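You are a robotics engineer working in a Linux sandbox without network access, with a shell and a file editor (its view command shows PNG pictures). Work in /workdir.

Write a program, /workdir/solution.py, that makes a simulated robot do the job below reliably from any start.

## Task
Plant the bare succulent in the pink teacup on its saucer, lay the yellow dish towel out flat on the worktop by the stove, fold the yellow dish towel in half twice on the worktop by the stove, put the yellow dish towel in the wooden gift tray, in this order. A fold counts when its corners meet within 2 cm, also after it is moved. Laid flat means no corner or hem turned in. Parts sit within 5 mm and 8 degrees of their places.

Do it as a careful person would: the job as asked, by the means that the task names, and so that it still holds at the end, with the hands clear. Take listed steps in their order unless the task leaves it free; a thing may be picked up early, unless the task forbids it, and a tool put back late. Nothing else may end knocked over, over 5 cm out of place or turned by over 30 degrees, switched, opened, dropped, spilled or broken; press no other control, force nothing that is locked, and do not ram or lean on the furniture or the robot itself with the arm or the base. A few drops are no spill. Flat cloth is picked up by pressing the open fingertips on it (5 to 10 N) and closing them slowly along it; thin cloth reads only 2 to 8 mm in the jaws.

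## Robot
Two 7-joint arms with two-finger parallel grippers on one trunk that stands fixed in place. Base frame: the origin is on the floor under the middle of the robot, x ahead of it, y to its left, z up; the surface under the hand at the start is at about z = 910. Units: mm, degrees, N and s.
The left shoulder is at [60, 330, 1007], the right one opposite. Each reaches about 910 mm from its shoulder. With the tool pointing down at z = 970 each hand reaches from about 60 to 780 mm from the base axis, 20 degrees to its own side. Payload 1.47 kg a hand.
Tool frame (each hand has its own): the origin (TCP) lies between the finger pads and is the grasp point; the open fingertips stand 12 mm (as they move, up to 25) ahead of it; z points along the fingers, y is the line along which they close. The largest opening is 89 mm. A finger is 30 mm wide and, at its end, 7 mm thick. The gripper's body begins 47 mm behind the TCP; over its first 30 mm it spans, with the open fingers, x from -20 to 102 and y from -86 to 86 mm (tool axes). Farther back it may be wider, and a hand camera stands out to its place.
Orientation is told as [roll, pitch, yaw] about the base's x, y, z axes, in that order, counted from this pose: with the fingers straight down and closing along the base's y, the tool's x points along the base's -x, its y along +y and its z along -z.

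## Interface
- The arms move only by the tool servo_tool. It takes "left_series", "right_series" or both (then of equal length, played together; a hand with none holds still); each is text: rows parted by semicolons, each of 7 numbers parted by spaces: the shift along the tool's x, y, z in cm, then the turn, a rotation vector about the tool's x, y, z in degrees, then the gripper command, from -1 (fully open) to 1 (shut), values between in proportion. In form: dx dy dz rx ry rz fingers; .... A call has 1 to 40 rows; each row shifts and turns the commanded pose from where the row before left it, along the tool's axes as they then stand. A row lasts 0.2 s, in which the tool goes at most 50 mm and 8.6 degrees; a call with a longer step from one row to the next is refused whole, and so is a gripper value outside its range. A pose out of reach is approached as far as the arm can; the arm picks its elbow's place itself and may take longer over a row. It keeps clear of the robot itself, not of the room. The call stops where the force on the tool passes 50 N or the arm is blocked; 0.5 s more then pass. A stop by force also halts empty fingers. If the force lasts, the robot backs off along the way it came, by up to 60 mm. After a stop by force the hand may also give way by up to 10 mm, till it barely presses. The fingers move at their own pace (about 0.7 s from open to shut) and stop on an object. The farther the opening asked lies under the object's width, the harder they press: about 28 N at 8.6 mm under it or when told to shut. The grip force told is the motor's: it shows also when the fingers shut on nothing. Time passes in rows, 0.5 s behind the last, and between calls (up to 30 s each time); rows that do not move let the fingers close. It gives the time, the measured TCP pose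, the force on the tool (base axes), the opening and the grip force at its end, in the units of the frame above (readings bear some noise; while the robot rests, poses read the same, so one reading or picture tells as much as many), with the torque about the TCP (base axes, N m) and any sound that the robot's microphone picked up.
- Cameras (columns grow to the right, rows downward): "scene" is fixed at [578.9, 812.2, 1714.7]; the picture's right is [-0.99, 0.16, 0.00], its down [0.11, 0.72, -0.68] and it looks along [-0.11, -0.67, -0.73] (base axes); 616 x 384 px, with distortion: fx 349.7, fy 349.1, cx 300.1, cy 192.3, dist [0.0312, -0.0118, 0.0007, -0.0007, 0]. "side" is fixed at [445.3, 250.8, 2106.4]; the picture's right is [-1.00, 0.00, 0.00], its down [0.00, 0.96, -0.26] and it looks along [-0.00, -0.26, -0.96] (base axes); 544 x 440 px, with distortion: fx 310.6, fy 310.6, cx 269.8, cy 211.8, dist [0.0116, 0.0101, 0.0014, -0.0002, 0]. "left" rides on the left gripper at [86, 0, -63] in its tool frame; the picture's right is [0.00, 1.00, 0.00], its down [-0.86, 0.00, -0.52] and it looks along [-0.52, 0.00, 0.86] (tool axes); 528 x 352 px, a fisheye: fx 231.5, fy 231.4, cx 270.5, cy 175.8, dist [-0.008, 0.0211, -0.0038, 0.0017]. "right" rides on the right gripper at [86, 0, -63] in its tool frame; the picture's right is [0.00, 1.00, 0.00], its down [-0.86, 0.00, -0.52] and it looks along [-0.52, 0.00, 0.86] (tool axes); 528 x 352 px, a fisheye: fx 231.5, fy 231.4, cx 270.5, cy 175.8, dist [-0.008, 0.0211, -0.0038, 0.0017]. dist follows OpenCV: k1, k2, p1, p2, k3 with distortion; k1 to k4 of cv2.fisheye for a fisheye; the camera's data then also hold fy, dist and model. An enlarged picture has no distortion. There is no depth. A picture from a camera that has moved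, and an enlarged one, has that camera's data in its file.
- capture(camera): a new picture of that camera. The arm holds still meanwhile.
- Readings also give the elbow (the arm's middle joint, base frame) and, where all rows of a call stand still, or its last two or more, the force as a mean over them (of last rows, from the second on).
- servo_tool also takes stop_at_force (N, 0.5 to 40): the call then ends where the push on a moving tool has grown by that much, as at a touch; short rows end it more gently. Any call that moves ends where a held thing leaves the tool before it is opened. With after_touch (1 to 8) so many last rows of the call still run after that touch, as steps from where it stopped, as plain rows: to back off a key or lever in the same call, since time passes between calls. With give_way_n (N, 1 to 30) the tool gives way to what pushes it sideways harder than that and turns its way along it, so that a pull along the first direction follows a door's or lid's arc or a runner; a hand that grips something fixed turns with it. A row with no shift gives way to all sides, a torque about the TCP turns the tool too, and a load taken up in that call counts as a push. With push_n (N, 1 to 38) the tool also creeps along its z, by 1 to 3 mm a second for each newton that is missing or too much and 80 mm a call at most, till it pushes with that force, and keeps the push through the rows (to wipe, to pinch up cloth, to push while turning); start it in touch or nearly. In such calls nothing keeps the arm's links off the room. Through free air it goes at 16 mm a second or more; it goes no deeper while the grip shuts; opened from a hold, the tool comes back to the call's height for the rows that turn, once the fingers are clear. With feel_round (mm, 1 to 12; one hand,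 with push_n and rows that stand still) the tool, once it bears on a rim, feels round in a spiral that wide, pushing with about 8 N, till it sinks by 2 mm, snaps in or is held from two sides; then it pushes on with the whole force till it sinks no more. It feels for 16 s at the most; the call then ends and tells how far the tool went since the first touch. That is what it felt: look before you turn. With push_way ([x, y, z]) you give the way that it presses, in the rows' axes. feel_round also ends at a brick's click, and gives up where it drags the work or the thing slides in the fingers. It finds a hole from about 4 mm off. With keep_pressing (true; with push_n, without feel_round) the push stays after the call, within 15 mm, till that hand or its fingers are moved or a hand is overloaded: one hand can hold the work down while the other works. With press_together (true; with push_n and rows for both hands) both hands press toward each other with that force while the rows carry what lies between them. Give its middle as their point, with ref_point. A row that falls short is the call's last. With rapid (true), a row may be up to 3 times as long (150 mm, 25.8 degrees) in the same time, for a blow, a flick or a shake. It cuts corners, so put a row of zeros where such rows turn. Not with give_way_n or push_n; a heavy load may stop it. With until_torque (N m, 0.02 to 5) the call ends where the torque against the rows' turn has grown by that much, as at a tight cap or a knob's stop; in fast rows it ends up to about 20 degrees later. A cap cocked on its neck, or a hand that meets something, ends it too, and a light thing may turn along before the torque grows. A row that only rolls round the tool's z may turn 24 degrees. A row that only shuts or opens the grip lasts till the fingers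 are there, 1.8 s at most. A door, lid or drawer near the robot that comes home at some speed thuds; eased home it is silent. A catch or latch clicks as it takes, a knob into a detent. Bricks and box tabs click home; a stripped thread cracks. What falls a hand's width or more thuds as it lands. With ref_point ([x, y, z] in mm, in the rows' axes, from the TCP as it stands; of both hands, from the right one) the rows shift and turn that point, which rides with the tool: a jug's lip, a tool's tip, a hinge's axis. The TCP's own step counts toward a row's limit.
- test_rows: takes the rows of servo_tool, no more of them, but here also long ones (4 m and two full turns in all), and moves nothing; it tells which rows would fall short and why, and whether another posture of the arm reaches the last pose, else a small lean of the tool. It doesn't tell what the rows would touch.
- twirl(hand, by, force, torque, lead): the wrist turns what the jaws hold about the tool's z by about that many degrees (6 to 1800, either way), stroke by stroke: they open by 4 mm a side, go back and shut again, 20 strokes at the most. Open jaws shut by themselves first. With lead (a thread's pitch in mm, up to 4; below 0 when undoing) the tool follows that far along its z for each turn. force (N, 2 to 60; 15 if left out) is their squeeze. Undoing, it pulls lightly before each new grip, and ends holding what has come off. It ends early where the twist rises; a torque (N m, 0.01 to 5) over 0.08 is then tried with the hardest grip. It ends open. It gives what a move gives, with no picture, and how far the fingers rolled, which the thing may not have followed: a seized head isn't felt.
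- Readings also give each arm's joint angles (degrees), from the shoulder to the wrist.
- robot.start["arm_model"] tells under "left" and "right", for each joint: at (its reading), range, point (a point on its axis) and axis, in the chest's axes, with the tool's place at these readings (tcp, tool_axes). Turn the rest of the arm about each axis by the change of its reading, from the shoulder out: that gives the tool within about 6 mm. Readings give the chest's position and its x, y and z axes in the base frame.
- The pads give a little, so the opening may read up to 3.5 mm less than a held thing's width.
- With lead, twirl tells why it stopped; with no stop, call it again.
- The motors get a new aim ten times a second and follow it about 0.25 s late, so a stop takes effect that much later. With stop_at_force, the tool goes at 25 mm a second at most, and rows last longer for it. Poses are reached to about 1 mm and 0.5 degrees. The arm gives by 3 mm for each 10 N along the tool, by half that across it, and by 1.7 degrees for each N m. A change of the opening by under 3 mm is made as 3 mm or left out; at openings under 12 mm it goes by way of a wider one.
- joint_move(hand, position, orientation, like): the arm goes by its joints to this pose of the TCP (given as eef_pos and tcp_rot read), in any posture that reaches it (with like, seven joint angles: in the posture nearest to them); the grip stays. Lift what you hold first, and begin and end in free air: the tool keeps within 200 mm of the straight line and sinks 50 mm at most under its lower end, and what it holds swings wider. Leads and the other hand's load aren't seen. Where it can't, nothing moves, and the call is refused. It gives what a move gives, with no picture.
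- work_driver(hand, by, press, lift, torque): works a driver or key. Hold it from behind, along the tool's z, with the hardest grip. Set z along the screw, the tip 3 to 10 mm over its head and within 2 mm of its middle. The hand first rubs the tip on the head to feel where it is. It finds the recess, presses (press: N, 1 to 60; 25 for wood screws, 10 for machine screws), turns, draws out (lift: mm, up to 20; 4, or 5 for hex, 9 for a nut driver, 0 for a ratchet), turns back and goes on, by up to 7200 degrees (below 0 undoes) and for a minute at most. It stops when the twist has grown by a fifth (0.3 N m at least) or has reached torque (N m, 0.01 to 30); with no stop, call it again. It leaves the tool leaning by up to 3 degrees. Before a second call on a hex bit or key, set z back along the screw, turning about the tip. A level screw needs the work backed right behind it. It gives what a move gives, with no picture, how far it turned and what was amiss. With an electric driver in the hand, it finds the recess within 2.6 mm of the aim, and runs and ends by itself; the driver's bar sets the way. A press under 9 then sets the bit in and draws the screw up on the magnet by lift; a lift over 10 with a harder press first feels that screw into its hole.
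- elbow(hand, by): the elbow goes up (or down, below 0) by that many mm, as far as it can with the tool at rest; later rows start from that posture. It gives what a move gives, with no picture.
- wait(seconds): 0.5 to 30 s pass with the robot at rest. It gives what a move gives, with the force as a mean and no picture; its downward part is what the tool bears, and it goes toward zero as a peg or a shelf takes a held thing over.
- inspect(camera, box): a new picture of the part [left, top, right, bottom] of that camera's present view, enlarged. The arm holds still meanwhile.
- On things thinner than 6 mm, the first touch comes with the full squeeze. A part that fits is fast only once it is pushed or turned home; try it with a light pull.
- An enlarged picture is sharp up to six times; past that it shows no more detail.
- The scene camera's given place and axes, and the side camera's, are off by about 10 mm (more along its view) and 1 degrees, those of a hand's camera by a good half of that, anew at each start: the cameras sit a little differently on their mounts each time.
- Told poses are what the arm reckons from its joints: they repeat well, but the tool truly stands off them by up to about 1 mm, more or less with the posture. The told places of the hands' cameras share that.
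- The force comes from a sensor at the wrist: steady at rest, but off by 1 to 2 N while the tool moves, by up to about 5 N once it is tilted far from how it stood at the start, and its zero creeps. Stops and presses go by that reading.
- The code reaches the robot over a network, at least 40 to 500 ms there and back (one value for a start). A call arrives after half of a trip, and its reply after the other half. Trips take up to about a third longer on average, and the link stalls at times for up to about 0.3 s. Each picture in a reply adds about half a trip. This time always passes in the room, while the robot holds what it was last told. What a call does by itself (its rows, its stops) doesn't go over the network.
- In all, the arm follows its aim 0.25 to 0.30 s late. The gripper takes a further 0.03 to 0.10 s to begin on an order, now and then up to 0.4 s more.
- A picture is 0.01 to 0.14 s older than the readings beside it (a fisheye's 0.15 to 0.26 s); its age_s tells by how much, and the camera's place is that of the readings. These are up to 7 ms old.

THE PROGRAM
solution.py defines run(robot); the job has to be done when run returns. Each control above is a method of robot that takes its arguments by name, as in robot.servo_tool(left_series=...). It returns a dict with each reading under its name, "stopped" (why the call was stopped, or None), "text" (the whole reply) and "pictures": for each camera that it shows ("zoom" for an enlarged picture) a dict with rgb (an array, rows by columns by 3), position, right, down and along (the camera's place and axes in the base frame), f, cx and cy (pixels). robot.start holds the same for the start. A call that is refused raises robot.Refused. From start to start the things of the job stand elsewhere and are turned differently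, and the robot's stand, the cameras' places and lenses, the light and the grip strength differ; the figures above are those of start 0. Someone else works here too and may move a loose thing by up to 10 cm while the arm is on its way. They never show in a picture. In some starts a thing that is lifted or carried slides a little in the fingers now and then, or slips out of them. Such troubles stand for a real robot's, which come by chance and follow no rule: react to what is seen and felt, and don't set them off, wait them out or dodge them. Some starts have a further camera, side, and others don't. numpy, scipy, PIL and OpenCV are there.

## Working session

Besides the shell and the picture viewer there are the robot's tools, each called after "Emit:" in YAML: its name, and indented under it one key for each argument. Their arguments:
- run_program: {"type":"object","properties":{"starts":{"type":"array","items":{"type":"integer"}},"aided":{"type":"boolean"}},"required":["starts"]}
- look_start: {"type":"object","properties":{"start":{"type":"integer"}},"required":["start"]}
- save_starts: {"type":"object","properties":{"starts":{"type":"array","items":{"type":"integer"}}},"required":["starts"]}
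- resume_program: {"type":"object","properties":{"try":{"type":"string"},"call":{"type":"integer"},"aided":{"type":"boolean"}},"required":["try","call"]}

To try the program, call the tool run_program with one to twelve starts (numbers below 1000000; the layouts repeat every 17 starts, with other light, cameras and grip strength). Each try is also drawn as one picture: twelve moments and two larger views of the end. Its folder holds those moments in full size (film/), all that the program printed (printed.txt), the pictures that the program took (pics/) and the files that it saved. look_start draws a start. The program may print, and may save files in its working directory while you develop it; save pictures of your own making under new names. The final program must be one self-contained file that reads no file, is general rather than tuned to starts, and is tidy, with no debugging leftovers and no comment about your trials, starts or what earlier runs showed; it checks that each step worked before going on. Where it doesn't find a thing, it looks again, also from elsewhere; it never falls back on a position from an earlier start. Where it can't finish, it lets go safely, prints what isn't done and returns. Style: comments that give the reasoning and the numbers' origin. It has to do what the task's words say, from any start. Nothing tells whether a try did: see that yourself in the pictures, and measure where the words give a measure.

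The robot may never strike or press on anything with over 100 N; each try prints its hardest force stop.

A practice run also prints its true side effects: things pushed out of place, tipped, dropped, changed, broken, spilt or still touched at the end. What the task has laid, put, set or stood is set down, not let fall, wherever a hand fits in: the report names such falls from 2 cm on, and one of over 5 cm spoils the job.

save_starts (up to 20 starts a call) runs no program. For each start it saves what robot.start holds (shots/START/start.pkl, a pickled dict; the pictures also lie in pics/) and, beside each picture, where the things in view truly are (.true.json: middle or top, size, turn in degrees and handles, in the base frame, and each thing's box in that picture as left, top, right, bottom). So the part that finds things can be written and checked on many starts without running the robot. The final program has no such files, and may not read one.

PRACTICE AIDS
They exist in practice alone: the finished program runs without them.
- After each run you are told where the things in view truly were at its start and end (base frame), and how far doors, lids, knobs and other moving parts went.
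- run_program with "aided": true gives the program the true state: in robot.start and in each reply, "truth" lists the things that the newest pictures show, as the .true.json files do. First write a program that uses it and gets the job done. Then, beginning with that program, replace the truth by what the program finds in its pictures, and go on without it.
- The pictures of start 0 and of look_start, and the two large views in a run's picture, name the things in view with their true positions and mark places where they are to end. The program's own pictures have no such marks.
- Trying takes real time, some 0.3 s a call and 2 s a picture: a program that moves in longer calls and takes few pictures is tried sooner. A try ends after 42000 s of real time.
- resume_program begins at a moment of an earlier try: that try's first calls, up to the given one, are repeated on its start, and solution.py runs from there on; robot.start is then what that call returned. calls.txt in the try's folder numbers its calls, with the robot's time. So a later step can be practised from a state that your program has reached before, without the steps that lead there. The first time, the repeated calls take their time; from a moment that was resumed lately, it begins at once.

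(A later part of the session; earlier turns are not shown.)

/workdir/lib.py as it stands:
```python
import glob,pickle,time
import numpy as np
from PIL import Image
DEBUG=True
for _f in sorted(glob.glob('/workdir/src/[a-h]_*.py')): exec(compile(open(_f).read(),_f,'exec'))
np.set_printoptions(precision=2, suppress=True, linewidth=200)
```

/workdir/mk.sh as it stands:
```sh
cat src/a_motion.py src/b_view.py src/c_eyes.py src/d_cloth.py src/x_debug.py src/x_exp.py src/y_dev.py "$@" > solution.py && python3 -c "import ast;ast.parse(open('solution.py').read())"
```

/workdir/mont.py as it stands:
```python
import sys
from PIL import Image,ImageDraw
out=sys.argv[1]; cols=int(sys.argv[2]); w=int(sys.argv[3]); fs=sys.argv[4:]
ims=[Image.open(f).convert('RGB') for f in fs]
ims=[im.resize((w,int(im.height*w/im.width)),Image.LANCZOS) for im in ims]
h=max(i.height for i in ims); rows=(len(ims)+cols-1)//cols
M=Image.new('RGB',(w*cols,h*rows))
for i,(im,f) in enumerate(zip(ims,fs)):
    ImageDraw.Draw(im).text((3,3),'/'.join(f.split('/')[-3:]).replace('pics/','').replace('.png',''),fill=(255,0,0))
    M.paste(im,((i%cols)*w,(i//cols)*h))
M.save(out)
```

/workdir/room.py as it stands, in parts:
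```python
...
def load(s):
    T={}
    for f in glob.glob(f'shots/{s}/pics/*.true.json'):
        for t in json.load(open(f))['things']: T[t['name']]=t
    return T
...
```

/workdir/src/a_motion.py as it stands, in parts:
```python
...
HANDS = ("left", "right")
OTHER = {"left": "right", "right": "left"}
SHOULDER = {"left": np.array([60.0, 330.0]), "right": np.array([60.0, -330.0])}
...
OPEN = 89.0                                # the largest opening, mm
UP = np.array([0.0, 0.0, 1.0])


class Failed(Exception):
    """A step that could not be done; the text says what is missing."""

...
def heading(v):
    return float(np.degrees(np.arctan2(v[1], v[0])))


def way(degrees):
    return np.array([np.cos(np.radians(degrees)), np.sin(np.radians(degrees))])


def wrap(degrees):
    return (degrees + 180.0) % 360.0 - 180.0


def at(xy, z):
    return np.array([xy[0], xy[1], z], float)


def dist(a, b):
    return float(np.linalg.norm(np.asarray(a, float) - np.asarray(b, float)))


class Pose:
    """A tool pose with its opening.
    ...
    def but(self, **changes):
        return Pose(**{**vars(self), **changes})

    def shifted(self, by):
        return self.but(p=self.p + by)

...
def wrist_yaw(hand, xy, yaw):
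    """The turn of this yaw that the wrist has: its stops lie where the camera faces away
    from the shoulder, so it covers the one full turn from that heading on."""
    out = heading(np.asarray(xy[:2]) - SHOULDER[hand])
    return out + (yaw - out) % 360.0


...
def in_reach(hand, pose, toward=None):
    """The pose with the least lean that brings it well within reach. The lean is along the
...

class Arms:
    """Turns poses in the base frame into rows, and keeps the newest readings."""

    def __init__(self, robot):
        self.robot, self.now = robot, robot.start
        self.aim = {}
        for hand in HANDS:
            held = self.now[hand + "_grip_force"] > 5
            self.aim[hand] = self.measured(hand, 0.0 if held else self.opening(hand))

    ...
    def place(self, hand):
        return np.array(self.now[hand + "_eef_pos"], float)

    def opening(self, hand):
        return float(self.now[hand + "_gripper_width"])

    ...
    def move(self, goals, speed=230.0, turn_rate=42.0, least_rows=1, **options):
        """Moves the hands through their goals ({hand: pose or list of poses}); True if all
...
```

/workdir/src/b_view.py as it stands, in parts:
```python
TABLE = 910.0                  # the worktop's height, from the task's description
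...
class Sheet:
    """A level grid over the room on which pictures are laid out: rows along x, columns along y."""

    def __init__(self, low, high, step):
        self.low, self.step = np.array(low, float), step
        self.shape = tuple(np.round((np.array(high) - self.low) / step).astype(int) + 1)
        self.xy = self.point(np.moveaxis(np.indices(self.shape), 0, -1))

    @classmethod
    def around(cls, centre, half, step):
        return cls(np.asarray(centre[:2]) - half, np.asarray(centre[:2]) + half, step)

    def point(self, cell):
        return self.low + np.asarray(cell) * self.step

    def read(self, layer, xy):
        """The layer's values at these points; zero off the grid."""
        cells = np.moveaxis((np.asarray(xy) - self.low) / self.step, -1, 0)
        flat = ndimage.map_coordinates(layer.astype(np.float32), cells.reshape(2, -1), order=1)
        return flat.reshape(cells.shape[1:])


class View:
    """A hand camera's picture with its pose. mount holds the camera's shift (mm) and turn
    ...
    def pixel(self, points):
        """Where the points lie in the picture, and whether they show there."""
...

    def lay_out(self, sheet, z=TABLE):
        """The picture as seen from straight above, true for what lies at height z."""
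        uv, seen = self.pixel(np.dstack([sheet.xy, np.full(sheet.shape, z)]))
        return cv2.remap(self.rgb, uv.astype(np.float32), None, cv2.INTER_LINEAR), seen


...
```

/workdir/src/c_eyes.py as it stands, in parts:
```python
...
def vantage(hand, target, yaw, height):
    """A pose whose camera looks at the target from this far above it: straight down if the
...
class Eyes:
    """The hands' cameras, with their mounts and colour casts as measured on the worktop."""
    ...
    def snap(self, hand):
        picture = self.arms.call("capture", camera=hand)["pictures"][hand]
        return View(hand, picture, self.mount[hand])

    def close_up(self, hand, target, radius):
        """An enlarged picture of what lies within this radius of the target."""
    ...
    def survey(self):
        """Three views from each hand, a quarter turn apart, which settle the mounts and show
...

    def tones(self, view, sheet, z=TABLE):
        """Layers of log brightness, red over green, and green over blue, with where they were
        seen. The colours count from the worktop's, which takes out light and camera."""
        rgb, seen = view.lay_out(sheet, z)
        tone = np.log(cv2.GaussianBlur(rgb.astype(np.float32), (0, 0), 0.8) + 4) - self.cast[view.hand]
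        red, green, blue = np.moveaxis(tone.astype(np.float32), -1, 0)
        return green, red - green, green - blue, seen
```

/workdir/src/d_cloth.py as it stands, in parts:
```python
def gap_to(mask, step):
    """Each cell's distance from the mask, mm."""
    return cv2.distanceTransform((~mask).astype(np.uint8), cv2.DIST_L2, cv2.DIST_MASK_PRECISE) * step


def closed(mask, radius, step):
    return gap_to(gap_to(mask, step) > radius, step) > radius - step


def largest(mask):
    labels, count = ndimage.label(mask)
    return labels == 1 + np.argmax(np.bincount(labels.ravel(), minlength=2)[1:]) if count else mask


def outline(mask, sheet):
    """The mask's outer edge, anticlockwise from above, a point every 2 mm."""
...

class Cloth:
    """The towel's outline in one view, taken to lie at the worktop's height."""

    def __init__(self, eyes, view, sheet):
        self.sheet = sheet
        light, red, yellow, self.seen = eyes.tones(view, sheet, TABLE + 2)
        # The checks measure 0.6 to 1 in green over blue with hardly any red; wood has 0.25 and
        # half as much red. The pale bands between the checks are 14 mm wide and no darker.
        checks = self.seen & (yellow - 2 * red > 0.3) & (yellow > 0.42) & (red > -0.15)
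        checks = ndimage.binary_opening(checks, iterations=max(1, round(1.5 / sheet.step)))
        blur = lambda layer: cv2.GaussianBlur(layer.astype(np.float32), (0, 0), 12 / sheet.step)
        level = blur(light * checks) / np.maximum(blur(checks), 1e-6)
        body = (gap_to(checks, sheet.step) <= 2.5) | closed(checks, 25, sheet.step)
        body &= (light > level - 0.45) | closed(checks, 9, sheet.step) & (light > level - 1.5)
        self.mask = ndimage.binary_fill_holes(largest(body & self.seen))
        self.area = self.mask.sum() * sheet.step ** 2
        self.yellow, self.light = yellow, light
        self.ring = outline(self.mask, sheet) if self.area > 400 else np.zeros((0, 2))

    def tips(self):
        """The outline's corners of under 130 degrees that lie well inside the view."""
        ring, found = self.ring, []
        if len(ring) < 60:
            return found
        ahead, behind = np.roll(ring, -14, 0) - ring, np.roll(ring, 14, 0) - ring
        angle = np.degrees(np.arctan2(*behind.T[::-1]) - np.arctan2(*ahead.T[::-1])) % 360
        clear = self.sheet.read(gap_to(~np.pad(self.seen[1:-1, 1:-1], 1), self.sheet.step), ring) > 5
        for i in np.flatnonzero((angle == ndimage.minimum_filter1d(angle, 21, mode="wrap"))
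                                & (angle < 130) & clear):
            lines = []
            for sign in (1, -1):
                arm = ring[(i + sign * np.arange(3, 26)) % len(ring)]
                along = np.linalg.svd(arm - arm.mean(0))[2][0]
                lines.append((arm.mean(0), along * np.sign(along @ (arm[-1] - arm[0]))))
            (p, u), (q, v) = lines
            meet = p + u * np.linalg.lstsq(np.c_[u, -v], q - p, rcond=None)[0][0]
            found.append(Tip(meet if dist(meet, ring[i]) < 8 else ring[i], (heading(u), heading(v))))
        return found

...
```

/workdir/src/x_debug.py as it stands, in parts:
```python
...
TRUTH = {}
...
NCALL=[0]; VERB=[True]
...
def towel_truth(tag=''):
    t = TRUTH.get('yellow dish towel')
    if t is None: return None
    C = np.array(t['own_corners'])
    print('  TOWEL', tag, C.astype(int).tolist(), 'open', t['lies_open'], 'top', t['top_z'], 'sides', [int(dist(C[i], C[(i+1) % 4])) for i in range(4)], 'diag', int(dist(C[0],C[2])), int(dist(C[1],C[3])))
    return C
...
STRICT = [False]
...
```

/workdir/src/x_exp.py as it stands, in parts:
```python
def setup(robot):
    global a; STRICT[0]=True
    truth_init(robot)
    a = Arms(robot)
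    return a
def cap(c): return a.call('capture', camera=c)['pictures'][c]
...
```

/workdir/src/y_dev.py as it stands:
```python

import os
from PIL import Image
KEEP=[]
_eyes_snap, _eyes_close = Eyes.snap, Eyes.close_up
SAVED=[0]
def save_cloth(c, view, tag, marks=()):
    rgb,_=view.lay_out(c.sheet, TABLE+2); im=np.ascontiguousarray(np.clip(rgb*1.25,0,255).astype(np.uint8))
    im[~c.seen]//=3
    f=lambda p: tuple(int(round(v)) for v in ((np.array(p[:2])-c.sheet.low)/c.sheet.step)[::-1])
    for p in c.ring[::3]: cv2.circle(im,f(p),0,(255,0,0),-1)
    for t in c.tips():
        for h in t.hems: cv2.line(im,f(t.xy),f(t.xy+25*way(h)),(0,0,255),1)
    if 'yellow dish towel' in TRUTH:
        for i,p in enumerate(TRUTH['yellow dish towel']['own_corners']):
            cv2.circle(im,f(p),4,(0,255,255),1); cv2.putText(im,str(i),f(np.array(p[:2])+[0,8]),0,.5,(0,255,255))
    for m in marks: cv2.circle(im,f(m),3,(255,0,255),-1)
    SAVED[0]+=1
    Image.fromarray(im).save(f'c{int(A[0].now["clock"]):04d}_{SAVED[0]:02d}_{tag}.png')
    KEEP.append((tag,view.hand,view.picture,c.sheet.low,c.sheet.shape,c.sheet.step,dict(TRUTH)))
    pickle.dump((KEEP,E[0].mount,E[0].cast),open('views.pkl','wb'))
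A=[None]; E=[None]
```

```bash
cd /workdir && cat >> lib.py <<'E'
def load_views(d):
    K,mount,cast=pickle.load(open(d+'/views.pkl','rb'))
    e=Eyes(None); e.mount,e.cast=mount,cast
    out=[]
    for tag,h,pic,low,shape,step,T in K:
        out.append((tag,View(h,pic,mount[h]),Sheet(low,low+(np.array(shape)-1)*step,step),T))
    return e,out
def tile(ims,cols,w,name='v/m.png'):
    ims=[cv2.resize(np.ascontiguousarray(i),(w,w),interpolation=cv2.INTER_AREA if i.shape[0]>w else cv2.INTER_LINEAR) for i in ims]
    ims=[i if i.ndim==3 else np.dstack([i]*3) for i in ims]
    ims+= [ims[0]*0]*(-len(ims)%cols)
    Image.fromarray(np.vstack([np.hstack(ims[i:i+cols]) for i in range(0,len(ims),cols)])).save(name)
def draw(c,view,tag='',T=None,marks=()):
    rgb,_=view.lay_out(c.sheet, TABLE+2); im=np.ascontiguousarray(rgb.copy()); im[~c.seen]//=3
    f=lambda p: tuple(int(round(v)) for v in ((np.array(p[:2])-c.sheet.low)/c.sheet.step)[::-1])
    k=max(1,im.shape[0]//300)
    if len(c.ring): cv2.polylines(im,[np.array([f(p) for p in c.ring])],True,(255,0,0),k)
    for t in c.tips():
        for h in t.hems: cv2.line(im,f(t.xy),f(t.xy+25*way(h)),(0,0,255),k+1)
    if T and 'yellow dish towel' in T:
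        for p in T['yellow dish towel']['own_corners']: cv2.circle(im,f(p),3*k,(0,255,255),k)
    for m in marks: cv2.circle(im,f(m),3*k,(255,0,255),-1)
    cv2.putText(im,tag,(3,14*k),0,.45*k,(0,255,0),k)
    return im
E
cat > t4.py <<'E'
from lib import *
for d,i in (('018_start4',4),('018_start14',4),('018_start14',3),('018_start4',0),('018_start3',2)):
    e,V=load_views('runs/'+d); tag,v,sh,T=V[i]
    L,R,Y,S=e.tones(v,sh,912); c=Cloth(e,v,sh); rgb,_=v.lay_out(sh)
    inner=gap_to(~c.mask,1)>3
    q=lambda x:np.percentile(x,[5,50,95]).round(2)
    ch=inner&(Y>.6); pa=inner&(Y<np.percentile(Y[inner],25)); out=S&(gap_to(c.mask,1)>25)
    print(d,tag,'max',rgb[inner].max(0),'\n checks',q(L[ch]),q(R[ch]),q(Y[ch]),'\n pale',q(L[pa]),q(R[pa]),q(Y[pa]),'\n top',q(L[out]),q(R[out]),q(Y[out]), np.percentile(L[out],99.7))
E
python3 t4.py
```

```text
018_start4 tip max [248 254 246] 
 checks [5.06 5.27 5.37] [0.05 0.08 0.11] [0.7  1.01 1.07] 
 pale [5.25 5.43 5.52] [-0.06 -0.02  0.01] [0.   0.18 0.21] 
 top [4.35 4.53 4.69] [-0.02  0.01  0.03] [-0.04  0.    0.03] 4.838714
018_start14 tip max [250 231 202] 
 checks [5.15 5.25 5.32] [0.05 0.07 0.08] [0.71 1.01 1.04] 
 pale [5.21 5.35 5.42] [-0.06 -0.01  0.  ] [0.   0.19 0.2 ] 
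 top [4.31 4.46 4.65] [-0.03 -0.    0.03] [-0.04 -0.01  0.01] 4.9324245
018_start14 cone max [169 153 129] 
 checks [4.67 4.76 4.85] [0.07 0.1  0.11] [0.66 1.04 1.12] 
 pale [4.79 4.89 4.99] [-0.05  0.01  0.03] [0.03 0.22 0.24] 
 top [3.13 3.99 4.73] [-0.08 -0.01  0.17] [-0.12 -0.02  0.27] 5.20149
018_start4 heap max [182 172 152] 
 checks [3.92 4.74 4.94] [0.08 0.11 0.15] [0.63 0.87 1.1 ] 
 pale [4.49 4.88 5.08] [-0.03  0.02  0.04] [0.05 0.22 0.25] 
 top [3.7  4.01 4.36] [-0.05 -0.    0.06] [-0.05  0.    0.04] 5.5538373
018_start3 tip max [255 255 229] 
 checks [4.48 4.86 5.25] [0.04 0.09 0.14] [0.64 0.94 1.27] 
 pale [4.76 5.19 5.5 ] [-0.1  -0.02  0.01] [-0.01  0.17  0.23] 
 top [4.17 4.38 4.64] [-0.07 -0.03  0.03] [-0.06 -0.02  0.01] 4.8816323
```

```bash
cd /workdir && python3 - <<'E'
p='src/b_view.py'; s=open(p).read()
s=s.replace('''    """A level grid over the room on which pictures are laid out: rows along x, columns along y."""

    def __init__(self, low, high, step):
        self.low, self.step = np.array(low, float), step
''','''    """A grid on which pictures are laid out: rows along x, columns along y, or along z if it
    stands upright."""

    def __init__(self, low, high, step, upright=False):
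        self.low, self.step, self.upright = np.array(low, float), step, upright
''')
s=s.replace('''    def lay_out(self, sheet, z=TABLE):
        """The picture as seen from straight above, true for what lies at height z."""
        uv, seen = self.pixel(np.dstack([sheet.xy, np.full(sheet.shape, z)]))
''','''    def lay_out(self, sheet, level=TABLE):
        """The picture as seen square on to the sheet, true for what lies at that level."""
        points = np.dstack([sheet.xy, np.full(sheet.shape, level)])
        uv, seen = self.pixel(points[..., [0, 2, 1]] if sheet.upright else points)
''')
open(p,'w').write(s)
p='src/c_eyes.py'; s=open(p).read()
s=s.replace("def tones(self, view, sheet, z=TABLE)","def tones(self, view, sheet, level=TABLE)").replace("view.lay_out(sheet, z)","view.lay_out(sheet, level)")
open(p,'w').write(s)
p='src/d_cloth.py'; s=open(p).read()
a=s.index('class Cloth:'); b=s.index('    def tips(self)')
s=s[:a]+'''class Cloth:
    """The towel's outline in one view, laid out on a sheet at the given level."""

    def __init__(self, eyes, view, sheet, level=TABLE + 2):
        self.sheet, self.view, self.level, step = sheet, view, level, sheet.step
        light, red, yellow, self.seen = eyes.tones(view, sheet, level)
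        # The checks measure about 1 in green over blue and 0.1 in red over green; the tray's
        # wood has 0.25 and 0.13.
        checks = self.seen & (yellow - 2 * red > 0.3) & (yellow > 0.45) & (red > -0.15)
        checks = ndimage.binary_opening(checks, iterations=max(1, round(1.5 / step)))
        # The bands between them, and along some hems, are 14 mm wide, no darker than the
        # checks, less red than wood and warmer than glare; the worktop is half as bright.
        blur = lambda layer: cv2.GaussianBlur(layer.astype(np.float32), (0, 0), 12 / step)
        bright = light > blur(light * checks) / np.maximum(blur(checks), 1e-6) - 0.3
        bands = bright & (yellow - 3 * red > 0.03) & (yellow + red > -0.13)
        body = bands & (gap_to(checks, step) < 24) | closed(checks, 9, step)
        body = ndimage.binary_opening(body & self.seen, iterations=max(1, round(1.5 / step)))
        self.mask = ndimage.binary_fill_holes(largest(closed(body, 4, step)))
        self.area = self.mask.sum() * step ** 2
        self.yellow, self.light = yellow, light
        self.ring = outline(self.mask, sheet) if self.area > 400 else np.zeros((0, 2))

'''+s[b:]
open(p,'w').write(s)
p='src/y_dev.py'; s=open(p).read()
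s=s.replace("view.lay_out(c.sheet, TABLE+2)","view.lay_out(c.sheet, c.level)").replace("rgb*1.25","rgb*1.1").replace("c.sheet.step,dict(TRUTH))","c.sheet.step,dict(TRUTH),c.sheet.upright,c.level)")
s=s.replace("            cv2.circle(im,f(p),4","            if c.sheet.upright: p=[p[0],p[2]]\n            cv2.circle(im,f(p),4")
s=s.replace("    SAVED[0]+=1","    if c.sheet.upright: im=np.rot90(im)\n    SAVED[0]+=1")
open(p,'w').write(s)
p='lib.py'; s=open(p).read()
s=s.replace("for tag,h,pic,low,shape,step,T in K:","for tag,h,pic,low,shape,step,T,*r in K:").replace("(np.array(shape)-1)*step,step),T))","(np.array(shape)-1)*step,step,*r[:1]),T,*r[1:]))")
s=s.replace("view.lay_out(c.sheet, TABLE+2)","view.lay_out(c.sheet, c.level)")
open(p,'w').write(s)
E
cat > t5.py <<'E'
from lib import *
import sys
ims=[]
for d in sys.argv[3:]:
    e,V=load_views('runs/'+d)
    for tag,v,sh,T,*r in V:
        if not any(tag.startswith(p) for p in sys.argv[1].split(',')): continue
        c=Cloth(e,v,sh,*r); ims.append(draw(c,v,d[-2:]+tag,T))
w=int(sys.argv[2]); tile(ims,min(len(ims),1800//w),w)
E
python3 t5.py heap,tip 300 018_start{4,14,3,7}
```

```text
(no output)
```

View /workdir/v/m.png

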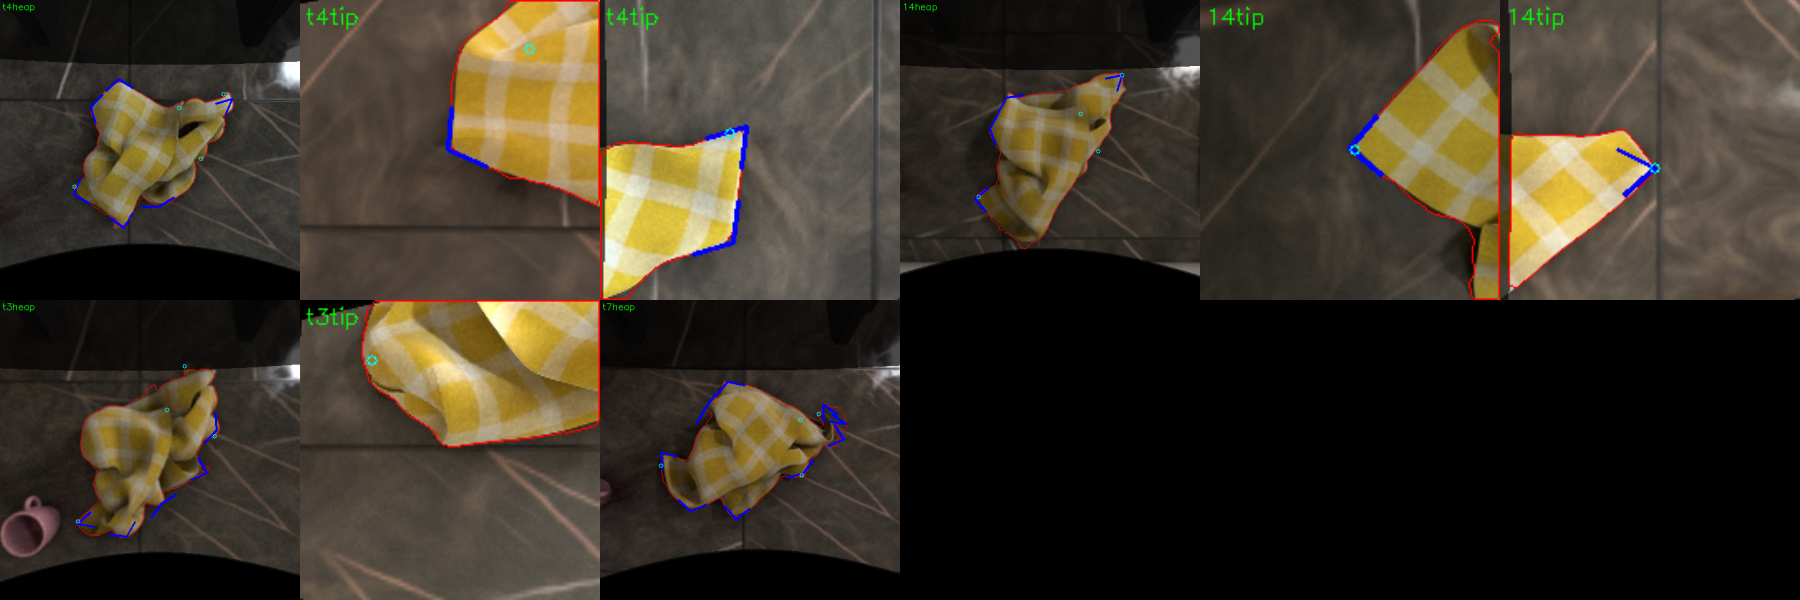

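```bash
cd /workdir && cat runs/014_start0/printed.txt runs/015_start0/printed.txt | cut -c1-170 | grep corner; grep -A3 "for d" runs/014_start0/solution.py | tail -5; python3 mont.py v/m.png 7 250 $(ls runs/015_start0/pics/*zoom.png | awk 'NR%3==1') $(ls runs/015_start0/pics/*zoom.png | awk 'NR%3==0')
```

```text
28 50 15 corner [475. 171. 914.] w 2.9 2.9 g 11.6 t 8.5 corner-tcp [15.6 -9.2 41.7]
28 60 15 corner [489. 193. 913.] w 4.8 3.2 g 3.6 t 8.5 corner-tcp [10.3 -9.5 38.3]
25 70 15 corner [499. 218. 913.] w 2.3 2.3 g 27.7 t 3.5 corner-tcp [12.7 -0.9 24.8]
15 50 15 corner [488. 203. 911.] w 6.4 6.4 g 23.3 t 3.5 corner-tcp [ 3.4 -1.  24.1]
10 40 15 corner [482. 209. 911.] w 8.8 8.1 g 20.6 t 3.3 corner-tcp [ 8.4 -2.3 25.1]
25 40 15 corner [471. 221. 911.] w 2.0 2.0 g 23.1 t 3.4 corner-tcp [14.5 -9.8 59.5]
40 60 25 corner [465. 222. 911.] w 3.2 3.2 g 3.4 t 8.1 corner-tcp [ 28.2 -25.8  58.7]
    for degrees in range(0, 81, 2):
        for side in (way(pose.yaw), -way(pose.yaw)) if toward is None else (way(toward),):
            leaned = pose.but(lean=pose.lean + degrees * side)
            if stretch(hand, leaned) < 628:
```

View /workdir/v/m.png

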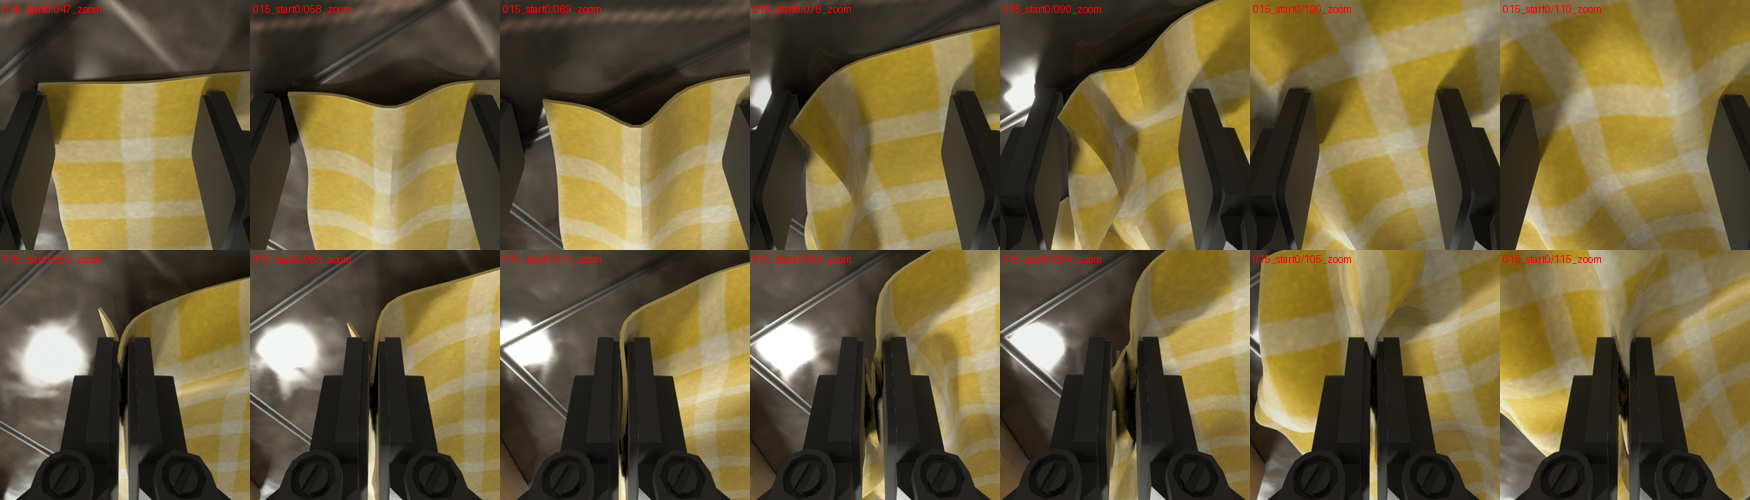

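```bash
cd /workdir && python3 - <<'E'
p='src/d_cloth.py'; s=open(p).read()
s=s.replace('''        bright = light > blur(light * checks) / np.maximum(blur(checks), 1e-6) - 0.3
''','''        shade = blur(light * checks) / np.maximum(blur(checks), 1e-6)
        bright = light > np.maximum(shade, np.sum(light * checks) / max(checks.sum(), 1) - 0.15) - 0.3
''')
open(p,'w').write(s)
p='src/a_motion.py'; s=open(p).read()
s=s.replace('''UP = np.array([0.0, 0.0, 1.0])
''','''UP = np.array([0.0, 0.0, 1.0])
SIDE = {"left": 1.0, "right": -1.0}        # the sign of y on each hand's own side
INWARD = {"left": 270.0, "right": 90.0}    # the yaw at which the cameras face each other
CRUISE = 1090.0                            # a TCP height that clears all but the far clutter
''')
s=s.replace('''class Arms:
''','''def raised(hand, pose):
    """A high pose within reach: the fingers lean away from the shoulder as far as it takes."""
    return in_reach(hand, pose, heading(pose.p[:2] - SHOULDER[hand]))


def parked(hand):
    return Pose((270, SIDE[hand] * 400, 1200), INWARD[hand])


class Arms:
''')
s+='''
    def travel(self, goals):
        """Goes to the goals ({hand: pose}) up, across and down, never low over the things."""
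        legs = {}
        for hand, goal in goals.items():
            start = self.aim[hand]
            level = max(CRUISE, min(start.p[2], goal.p[2]))
            legs[hand] = [raised(hand, pose.but(p=at(pose.p, max(pose.p[2], level))))
                          for pose in (start, goal)] + [goal]
        return self.move(legs, least_rows=0)

    def touch(self, hand, depth, force=3.0, speed=25.0):
        """Lowers the hand till it meets something; False if nothing came within the depth."""
        self.move({hand: self.aim[hand].shifted(-depth * UP)}, speed, stop_at_force=force)
        return bool(self.now["stopped"])
'''
open(p,'w').write(s)
p='src/c_eyes.py'; s=open(p).read()
import re
s=re.sub(r'SIDE = .*\nINWARD = .*\nCRUISE = .*\n','',s)
open(p,'w').write(s)
E
cat > src/f_towel.py <<'E'


LONG, SHORT = 480.0, 320.0  # the towel's sides


class Again(Exception):
    """The towel is not as this step needs it; it is let go and looked at anew."""


def tips_ahead(width):
    """How far the fingertips stand ahead of the TCP at this opening (the fingers swing on
    links); felt by touching the worktop."""
    return np.interp(width, [0, 20, 40, 50, 60, 76, 89], [24.3, 24.8, 23.6, 22.5, 20.7, 16.7, 11.8])


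class Pinch:
    """Where and how the jaws gather the cloth. steady is the level direction toward the
    finger that is to stay in place, so that the rest of the towel is not dragged along."""

    def __init__(self, xy, yaw, width, inward, steady=(0.0, 0.0)):
        self.xy, self.yaw, self.width = np.array(xy, float), yaw, width
        self.inward, self.steady = inward, np.array(steady, float)

    @classmethod
    def across(cls, tip, depth=18.0, width=46.0):
        """Closes across the tip: it takes up least cloth, but some tips only buckle downward."""
        return cls(tip.xy + depth * way(tip.inward), tip.inward, width, tip.inward)

    @classmethod
    def along(cls, tip, hem):
        """Closes along a hem, from just outside the corner to 60 mm in, the fingers' 30 mm
        wholly on the cloth: that raises a pleat at any corner."""
        u, normal = way(tip.hems[hem]), tip.hems[hem] + (-90 if hem else 90)
        return cls(tip.xy + 25 * u + 15 * way(normal), normal, 70.0, tip.inward, u)


class Towel:
    """Handles the towel in the free strip of the worktop whose middle is at y = middle."""

    def __init__(self, arms, eyes, middle):
        self.arms, self.eyes, self.middle = arms, eyes, middle
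        self.held = {}  # per holding hand: the corner's inward heading, counted from the yaw

    def look(self, hand, xy, half, height, yaw=None):
        target = at(xy, TABLE)
        self.arms.travel({hand: vantage(hand, target, INWARD[hand] if yaw is None else yaw, height)})
        view = self.eyes.snap(hand) if half > 150 else self.eyes.close_up(hand, target, half)
        return Cloth(self.eyes, view, Sheet.around(xy, half, 1.0))

    def carry(self, goals, **options):
        """A move that ends the step if a hand loses the cloth or cannot get there."""
        arrived = self.arms.move(goals, **options)
        # A pleat reads 2 mm and more in the jaws, a single layer a little over 1.
        if any(self.arms.opening(hand) < 0.7 for hand in self.held):
            raise Again("the towel slipped out")
        if not arrived and not ("stop_at_force" in options and self.arms.now["stopped"]):
            raise Again(self.arms.now["stopped"] or "a pose was out of reach")

    def pinch(self, pinches):
        """Pinches the cloth up ({hand: Pinch}) and lifts it a little; True if all hands hold."""
        arms, above = self.arms, {}
        for hand, pinch in pinches.items():
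            # The jaws are alike either way round: take the way that leaves the wrist most room.
            yaw = min((pinch.yaw, pinch.yaw + 180), key=lambda y: abs(wrap(y - 180 - SIDE[hand] * 45)))
            pose = Pose(at(pinch.xy, TABLE + tips_ahead(pinch.width) + 22),
                        wrist_yaw(hand, pinch.xy, yaw), width=pinch.width)
            above[hand] = in_reach(hand, pose)
        arms.travel(above)
        for hand in pinches:
            arms.touch(hand, 32)
        # The arm gives 3 mm for 10 N, so 2.2 mm below the touch presses with about 7 N.
        closing = {hand: [arms.aim[hand].but(width=w).shifted(
            at(pinch.steady * (pinch.width - w) / 2, tips_ahead(w) - tips_ahead(pinch.width) - 2.2))
            for w in pinch.width * np.r_[1, np.linspace(1, 0, 7)]] for hand, pinch in pinches.items()}
        arms.move(closing)
        arms.move({hand: arms.aim[hand].but(width=0).shifted(35 * UP) for hand in pinches})
        for hand, pinch in pinches.items():
            if arms.opening(hand) > 1.7:
                self.held[hand] = wrap(pinch.inward - arms.aim[hand].yaw)
        return all(hand in self.held for hand in pinches)

    def release(self, *hands, width=60.0):
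        for hand in hands:
            self.held.pop(hand, None)
        self.arms.move({hand: self.arms.aim[hand].but(width=width) for hand in hands}, least_rows=2)

    def take_tip(self, hand, near, styles):
        """Looks closely at the tip near that place and pinches it, in each style in turn."""
        for style in styles:
            cloth = self.look(hand, near, 100, 200)
            tips = [tip for tip in cloth.tips() if dist(tip.xy, near) < 60]
            if not tips:
                break
            tip = min(tips, key=lambda tip: dist(tip.xy, near))
            if self.pinch({hand: style(tip)}):
                return
            self.release(hand)
            near = tip.xy
        raise Again("a corner could not be pinched")

    def take_heap(self, xy):
        """One hand takes the place that sticks out farthest, which is at or near a corner."""
        hand = "left" if xy[1] > -160 else "right"
        self.arms.travel({OTHER[hand]: parked(OTHER[hand])})
        cloth = self.look(hand, xy, 260, 340, 180)
        centre = cloth.sheet.xy[cloth.mask].mean(0)
        tip = max(cloth.tips(), key=lambda tip: dist(tip.xy, centre) - 0.3 * tip.angle
                  - 0.3 * dist(tip.xy, SHOULDER[hand]))
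        self.take_tip(hand, tip.xy, [Pinch.across, lambda tip: Pinch.across(tip, 30, 80)])
        return hand

    def trail(self, holder):
        """Hangs the towel from one hand and drags its lowest corner out flat on the worktop;
        gives that corner's place and the length that hung."""
        arms, taker, side = self.arms, OTHER[holder], SIDE[holder]
        start, end = self.middle - side * 180, self.middle + side * 270
        hold = Pose((370, start, 1480), INWARD[holder] - side * 45, width=0)
        watch = Pose((330, start - side * 260, 1150), INWARD[taker], (0, side * 60))
        watch.p[1] = np.clip(watch.p[1], -520, 520)
        up = arms.aim[holder].but(p=at(arms.aim[holder].p, 1300), lean=(0, 0))
        self.carry({holder: [raised(holder, up), raised(holder, hold)], taker: [parked(taker), watch]})
        hanging = Cloth(self.eyes, self.eyes.snap(taker), Sheet((120, 880), (620, 1450), 2.0, True), start)
        if not len(hanging.ring):
            raise Again("the towel does not hang from the hand")
        length = hold.p[2] - hanging.ring[:, 1].min()
        # Going down more slowly than along, the tip trails instead of folding under.
        low = TABLE + length - 190
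        path = ((370, start, min(hold.p[2], low + 210)), (385, start + 0.6 * (end - start), low), (400, end, low))
        self.carry({holder: [raised(holder, hold.but(p=p)) for p in path]})
        cloth = self.look(taker, (385, end - side * 260), 260, 330)
        if not len(cloth.ring):
            raise Again("the towel's tip is not in view")
        return cloth.ring[np.argmax(np.linalg.norm(cloth.ring - (400, end), axis=1))], length

    def abreast(self, x, z, span, facing=0.0, lean=0.0):
        """Both hands side by side over the strip. Each corner points at the other hand, turned
        by facing toward the robot."""
        poses = {}
        for hand in HANDS:
            xy = (x, self.middle + SIDE[hand] * span / 2)
            yaw = wrist_yaw(hand, xy, INWARD[hand] - SIDE[hand] * facing - self.held[hand])
            poses[hand] = in_reach(hand, Pose(at(xy, z), yaw, (lean, 0), 0), 0.0)
        return poses

    def through(self, *stations, **options):
        self.carry({hand: [poses[hand] for poses in stations] for hand in HANDS}, **options)

    def tauten(self, x, z, least, most, facing=0.0):
        """Draws the hands apart till the cloth pulls; gives how far apart they are then."""
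        self.through(self.abreast(x, z, least, facing))
        self.through(self.abreast(x, z, most, facing), stop_at_force=2)
        return dist(self.arms.place("left"), self.arms.place("right"))

    def take_diagonal(self, xy):
        """Hand over hand to two opposite corners: whatever the towel hangs by, its lowest point
        is a corner, and from a corner it is the opposite one."""
        holder = self.take_heap(xy)
        for turn in range(4):
            taker = OTHER[holder]
            tip, length = self.trail(holder)
            self.take_tip(taker, tip, [Pinch.across, lambda tip: Pinch.along(tip, 0), lambda tip: Pinch.along(tip, 1)])
            span = self.tauten(470, 1250, length - 130, 590)
            print("  length", round(length), "span", round(span))
            if span > (470 if turn else 525):
                return taker, span
            self.through(self.abreast(470, 1250, span - 100))
            self.release(holder)
            holder = taker
        raise Again("two opposite corners were not found")

    def take_short_edge(self, keeper, span):
        """Lays the towel down doubled along its diagonal. The free corners then stick out as two
        tips, and the one nearer to a hand shares a short edge with it."""
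        taker, side = OTHER[keeper], SIDE[keeper]
        self.through(self.abreast(540, 1170, span - 4), self.abreast(290, 950, span - 4))
        self.release(taker)
        kept = self.arms.place(keeper)[:2]
        cloth = self.look(taker, (460, self.middle), 260, 330)
        tips = [tip for tip in cloth.tips() if tip.xy[0] > 380 and 200 < dist(tip.xy, kept) < 345]
        if not tips:
            raise Again("the doubled towel shows no corner")
        tip = max(tips, key=lambda tip: side * tip.xy[1])
        short = 0 if side > 0 else 1
        self.take_tip(taker, tip.xy, [lambda tip: Pinch.along(tip, short)] * 2)

    def spread(self):
        """Lifts the short edge, lets the far hem hang past the worktop's front and draws the
        towel back up over that edge, which smooths it."""
        arms = self.arms
        self.through({hand: arms.aim[hand].shifted(120 * UP) for hand in HANDS})
        span = self.tauten(400, 1430, 180, 330, 45) - 4
        print("  span", round(span))
        self.through(self.abreast(175, 1410, span, 45, 30), self.abreast(160, 1310, span, 45, 10),
                     self.abreast(330, 1170, span, 45), self.abreast(560, 1000, span, 45),
                     self.abreast(680, 945, span, 45), speed=180)
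        self.release(*HANDS, width=70)
        arms.travel({hand: parked(hand) for hand in HANDS})
E
cat >> src/y_dev.py <<'E'
_cloth_init=Cloth.__init__
def _dbg_cloth(self,eyes,view,sheet,level=TABLE+2):
    _cloth_init(self,eyes,view,sheet,level)
    import sys
    f=sys._getframe(1); name=f.f_code.co_name
    if name=='look': name=f.f_back.f_code.co_name
    save_cloth(self,view,name.replace('take_','')+('U' if sheet.upright else ''))
Cloth.__init__=_dbg_cloth
_pinch=Towel.pinch
def _dbg_pinch(self,pinches,*r,**k):
    t=a.now['clock']; ok=_pinch(self,pinches,*r,**k)
    print(f'  PINCH t{t:.0f}+{a.now["clock"]-t:.0f} #{NCALL[0]}',*[f"{h[0]} {np.round(p.xy)} y{a.aim[h].yaw:.0f} w{p.width:.0f}>{a.opening(h)} g{a.now[h+'_grip_force']:.0f}" for h,p in pinches.items()],ok)
    return ok
Towel.pinch=_dbg_pinch
def begin(robot,survey=True):
    global eyes,tw
    setup(robot); VERB[0]=False; STRICT[0]=False; A[0]=a; eyes=E[0]=Eyes(a)
    if survey: eyes.survey()
    else:
        import builtins
        eyes.mount,eyes.cast=CAL
    if 'tray' not in TRUTH: cap('scene')
    tr=TRUTH['tray']; u=way(tr['yaw']); ymin=tr['top'][1]-abs(u[1])*125-abs(u[0])*160
    tw=Towel(a,eyes,min(ymin-200,100)); print('cy',round(tw.middle))
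E
cat > src/e14.py <<'E'
def run(robot):
    begin(robot)
    try:
        k,span=tw.take_diagonal(TRUTH['yellow dish towel']['centre'][:2])
        print('diagonal #',NCALL[0])
        tw.take_short_edge(k,span)
        print('short #',NCALL[0],tw.held)
        tw.spread()
        print('spread #',NCALL[0])
        tw.look('left',(460,tw.middle),300,420); towel_truth()
    except Again as e: print('AGAIN',e)
E
cat > mk.sh <<'E'
cat src/a_motion.py src/b_view.py src/c_eyes.py src/d_cloth.py src/f_towel.py src/x_debug.py src/x_exp.py src/y_dev.py "$@" > solution.py && python3 -c "import ast;ast.parse(open('solution.py').read())"
E
sh mk.sh src/e14.py
```

```text
(no output)
```

Emit:
run_program:
  starts: [4,14,3,7]
  aided: true

```text
start 4: the program ran to its end; ended at 140 s after 66 calls; force stops 0; side effects: gift towel is still touched; picture: runs/020_start4/film.png
truly, at the start (base frame, mm): small pink saucer middle [536.0, -353.0, 919.0], turned -81.0 degrees; pink teacup middle [663.0, -267.0, 936.0], turned -63.0 degrees; bare succulent middle [684.0, -448.0, 945.0], turned -152.0 degrees; yellow dish towel middle [559.0, -6.0, 933.0], its own corners [[477.0, 102.0, 922.0], [572.0, 69.0, 923.0], [613.0, -117.0, 911.0], [497.0, 37.0, 946.0]], 19% lying open; worktop by the stove top [510.0, 0.0, 910.0], turned -90.0 degrees; tray top [535.0, 471.0, 917.0], turned -83.0 degrees
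truly, at the end (base frame, mm): small pink saucer middle [536.0, -353.0, 919.0], turned -81.0 degrees; pink teacup middle [663.0, -267.0, 936.0], turned -63.0 degrees; bare succulent middle [684.0, -448.0, 945.0], turned -152.0 degrees; yellow dish towel middle [328.0, 137.0, 941.0], its own corners [[291.0, 394.0, 1023.0], [422.0, 245.0, 1009.0], [295.0, -132.0, 923.0], [450.0, 37.0, 916.0]], 39% lying open; worktop by the stove top [510.0, 0.0, 910.0], turned -90.0 degrees; tray top [535.0, 471.0, 917.0], turned -83.0 degrees; wooden gift tray middle [535.0, 471.0, 930.0], turned -83.0 degrees; cooker oven dial middle [180.0, 747.0, 833.0], turned to 0.0 degrees (shut 0.0, open 260.0)
truly, parts that move: cooker oven dial turns from 0 (shut) to 260 (open) degrees: 0 at the start, 0 to 0 on the way, 0 at the end
cy 100
  PINCH t32+12 #22 l [500.  94.] y138 w46>12.0 g25 True
  PINCH t57+11 #34 r [449. 153.] y66 w46>2.5 g28 True
  length 516 span 520
  PINCH t97+8 #50 l [370. 103.] y276 w46>2.8 g28 True
  length 532 span 534
diagonal # 52
  PINCH t123+15 #64 r [449. 226.] y413 w70>3.2 g7 True
short # 64 {'left': 0.1285140012435022, 'right': 143.02447636570218}
  SHORT of {'left': (array([ 290.1,  365.1, 1070.5]), 269.7001745331467), 'right': (array([ 420.9,  247.2, 1088.7]), 412.79825449306423)} right hand would fall short: row 1, 2 (row 1: the arm is stretched; short by 33.0 mm and 0.0 degrees; no clear posture reaches the last pose from here; it does with the tool turned by [30.0, 4.0, 1.0] degrees about the base axes) elbows [-124.0, 275.0, 1235.2] [203.0, -95.0, 1121.1]
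AGAIN a pose was out of reach

start 14: the program ran to its end; ended at 132 s after 55 calls; force stops 0; side effects: none; picture: runs/020_start14/film.png
truly, at the start (base frame, mm): small pink saucer middle [530.0, -300.0, 919.0], turned -102.0 degrees; pink teacup middle [710.0, -205.0, 936.0], turned 29.0 degrees; bare succulent middle [694.0, -392.0, 945.0], turned -165.0 degrees; yellow dish towel middle [658.0, 31.0, 936.0], its own corners [[548.0, 137.0, 911.0], [660.0, 102.0, 911.0], [727.0, -74.0, 911.0], [605.0, 76.0, 954.0]], 19% lying open; worktop by the stove top [510.0, 0.0, 910.0], turned -90.0 degrees; tray top [566.0, 410.0, 917.0], turned -92.0 degrees; green trellis dome middle [308.0, -550.0, 948.0], turned -90.0 degrees; sweet pea seedling middle [257.0, -670.0, 951.0], turned -90.0 degrees; sweet pea seedling middle [257.0, -742.0, 951.0], turned -90.0 degrees; old red saucepan middle [402.0, -675.0, 962.0], turned -90.0 degrees; sweet pea seedling middle [257.0, -814.0, 951.0], turned -90.0 degrees
truly, at the end (base frame, mm): small pink saucer middle [530.0, -300.0, 919.0], turned -102.0 degrees; pink teacup middle [710.0, -205.0, 936.0], turned 29.0 degrees; bare succulent middle [694.0, -392.0, 945.0], turned -165.0 degrees; yellow dish towel middle [489.0, 93.0, 914.0], its own corners [[239.0, 192.0, 911.0], [315.0, 100.0, 916.0], [672.0, -44.0, 911.0], [689.0, 248.0, 911.0]], 71% lying open; worktop by the stove top [510.0, 0.0, 910.0], turned -90.0 degrees; tray top [566.0, 410.0, 917.0], turned -92.0 degrees; green trellis dome middle [308.0, -550.0, 948.0], turned -90.0 degrees; sweet pea seedling middle [257.0, -670.0, 951.0], turned -90.0 degrees; blue trellis hoop middle [526.0, -550.0, 918.0], turned -90.0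 degrees; sweet pea seedling middle [257.0, -742.0, 951.0], turned -90.0 degrees; old red saucepan middle [402.0, -675.0, 962.0], turned -90.0 degrees
truly, parts that move: cooker oven dial turns from 0 (shut) to 260 (open) degrees: 0 at the start, 0 to 0 on the way, 0 at the end
cy 79
  PINCH t36+11 #22 l [561. 121.] y310 w46>2.9 g22 True
  PINCH t62+10 #34 r [324.  46.] y83 w46>2.9 g28 True
  length 471 span 535
diagonal # 36
  PINCH t92+12 #47 l [449.  -4.] y142 w70>3.6 g5 True
short # 47 {'right': 0.029221973922687994, 'left': 39.94144603637767}
  span 236
spread # 53
  TOWEL  [[239, 192, 911], [315, 100, 916], [672, -44, 911], [689, 248, 911]] open 0.71 top 945.0 sides [119, 384, 292, 453] diag 493 402

start 3: the program ran to its end; ended at 131 s after 55 calls; force stops 0; side effects: none; picture: runs/020_start3/film.png
truly, at the start (base frame, mm): small pink saucer middle [609.0, -307.0, 919.0], turned -119.0 degrees; pink teacup middle [682.0, -174.0, 936.0], turned 177.0 degrees; bare succulent middle [657.0, -434.0, 945.0], turned 106.0 degrees; yellow dish towel middle [588.0, -21.0, 935.0], its own corners [[465.0, 30.0, 925.0], [568.0, 74.0, 912.0], [693.0, -127.0, 911.0], [529.0, 4.0, 932.0]], 20% lying open; worktop by the stove top [510.0, 0.0, 910.0], turned -90.0 degrees; tray top [496.0, 391.0, 917.0], turned -96.0 degrees; green trellis dome middle [308.0, -550.0, 948.0], turned -90.0 degrees; blue trellis hoop middle [526.0, -550.0, 918.0], turned -90.0 degrees; wooden gift tray middle [496.0, 391.0, 930.0], turned -96.0 degrees
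truly, at the end (base frame, mm): small pink saucer middle [609.0, -307.0, 919.0], turned -119.0 degrees; pink teacup middle [682.0, -174.0, 936.0], turned 177.0 degrees; bare succulent middle [657.0, -434.0, 945.0], turned 106.0 degrees; yellow dish towel middle [512.0, 89.0, 920.0], its own corners [[278.0, 155.0, 914.0], [398.0, 177.0, 911.0], [671.0, -41.0, 911.0], [659.0, 141.0, 913.0]], 41% lying open; worktop by the stove top [510.0, 0.0, 910.0], turned -90.0 degrees; tray top [504.0, 391.0, 917.0], turned -95.0 degrees; green trellis dome middle [308.0, -550.0, 948.0], turned -90.0 degrees; sweet pea seedling middle [257.0, -670.0, 951.0], turned -90.0 degrees; blue trellis hoop middle [526.0, -550.0, 918.0], turned -90.0 degrees; sweet pea seedling middle [257.0, -742.0, 951.0], turned -90.0 degrees; old red saucepan middle [402.0, -675.0, 962.0], turned -90.0 degrees
cy 50
  PINCH t33+15 #22 l [482.  39.] y222 w46>2.8 g27 True
  PINCH t61+9 #34 r [436.  82.] y83 w46>2.4 g28 True
  length 498 span 537
diagonal # 36
  PINCH t90+8 #47 l [429. -49.] y310 w70>3.6 g8 True
short # 47 {'right': -0.376624327258412, 'left': -143.08332369821431}
  span 181
spread # 53
  TOWEL  [[278, 155, 914], [398, 177, 911], [671, -41, 911], [659, 141, 913]] open 0.41 top 946.0 sides [122, 349, 182, 381] diag 439 263

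start 7: the program ran to its end; ended at 171 s after 72 calls; force stops 0; side effects: none; picture: runs/020_start7/film.png
truly, at the start (base frame, mm): small pink saucer middle [514.0, -314.0, 919.0], turned -150.0 degrees; pink teacup middle [670.0, -246.0, 936.0], turned 99.0 degrees; bare succulent middle [644.0, -418.0, 945.0], turned 96.0 degrees; yellow dish towel middle [607.0, -28.0, 936.0], its own corners [[554.0, 73.0, 924.0], [644.0, 48.0, 928.0], [630.0, -159.0, 911.0], [563.0, 46.0, 941.0]], 18% lying open; worktop by the stove top [510.0, 0.0, 910.0], turned -90.0 degrees; tray top [516.0, 366.0, 917.0], turned -96.0 degrees; green trellis dome middle [308.0, -550.0, 948.0], turned -90.0 degrees; sweet pea seedling middle [257.0, -670.0, 951.0], turned -90.0 degrees; sweet pea seedling middle [257.0, -742.0, 951.0], turned -90.0 degrees; old red saucepan middle [402.0, -675.0, 962.0], turned -90.0 degrees; sweet pea seedling middle [257.0, -814.0, 951.0], turned -90.0 degrees
truly, at the end (base frame, mm): small pink saucer middle [514.0, -314.0, 919.0], turned -150.0 degrees; pink teacup middle [670.0, -246.0, 936.0], turned 99.0 degrees; bare succulent middle [644.0, -418.0, 945.0], turned 96.0 degrees; yellow dish towel middle [498.0, -2.0, 918.0], its own corners [[703.0, 119.0, 915.0], [681.0, -82.0, 915.0], [304.0, -45.0, 913.0], [257.0, 49.0, 911.0]], 48% lying open; worktop by the stove top [510.0, 0.0, 910.0], turned -90.0 degrees; tray top [516.0, 366.0, 917.0], turned -96.0 degrees; green trellis dome middle [308.0, -550.0, 948.0], turned -90.0 degrees; sweet pea seedling middle [257.0, -670.0, 951.0], turned -90.0 degrees; blue trellis hoop middle [526.0, -550.0, 918.0], turned -90.0 degrees; sweet pea seedling middle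 [257.0, -742.0, 951.0], turned -90.0 degrees; old red saucepan middle [402.0, -675.0, 962.0], turned -90.0 degrees
truly, parts that move: cooker oven dial turns from 0 (shut) to 260 (open) degrees: 0 at the start, 0 to 0 on the way, 0 at the end
cy 25
  PINCH t33+14 #22 l [588.  72.] y304 w46>4.4 g8 True
  PINCH t63+10 #34 r [298.  16.] y89 w46>2.0 g22 True
  length 442 span 496
  PINCH t98+14 #50 l [308.  56.] y295 w46>2.4 g20 True
  length 520 span 562
diagonal # 52
  PINCH t129+9 #63 r [486. 141.] y51 w70>3.2 g10 True
short # 63 {'left': 0.4199466689120186, 'right': 137.313796491752}
  span 177
spread # 70
  TOWEL  [[703, 119, 915], [681, -82, 915], [304, -45, 913], [257, 49, 911]] open 0.48 top 947.0 sides [202, 378, 105, 451] diag 431 443
```

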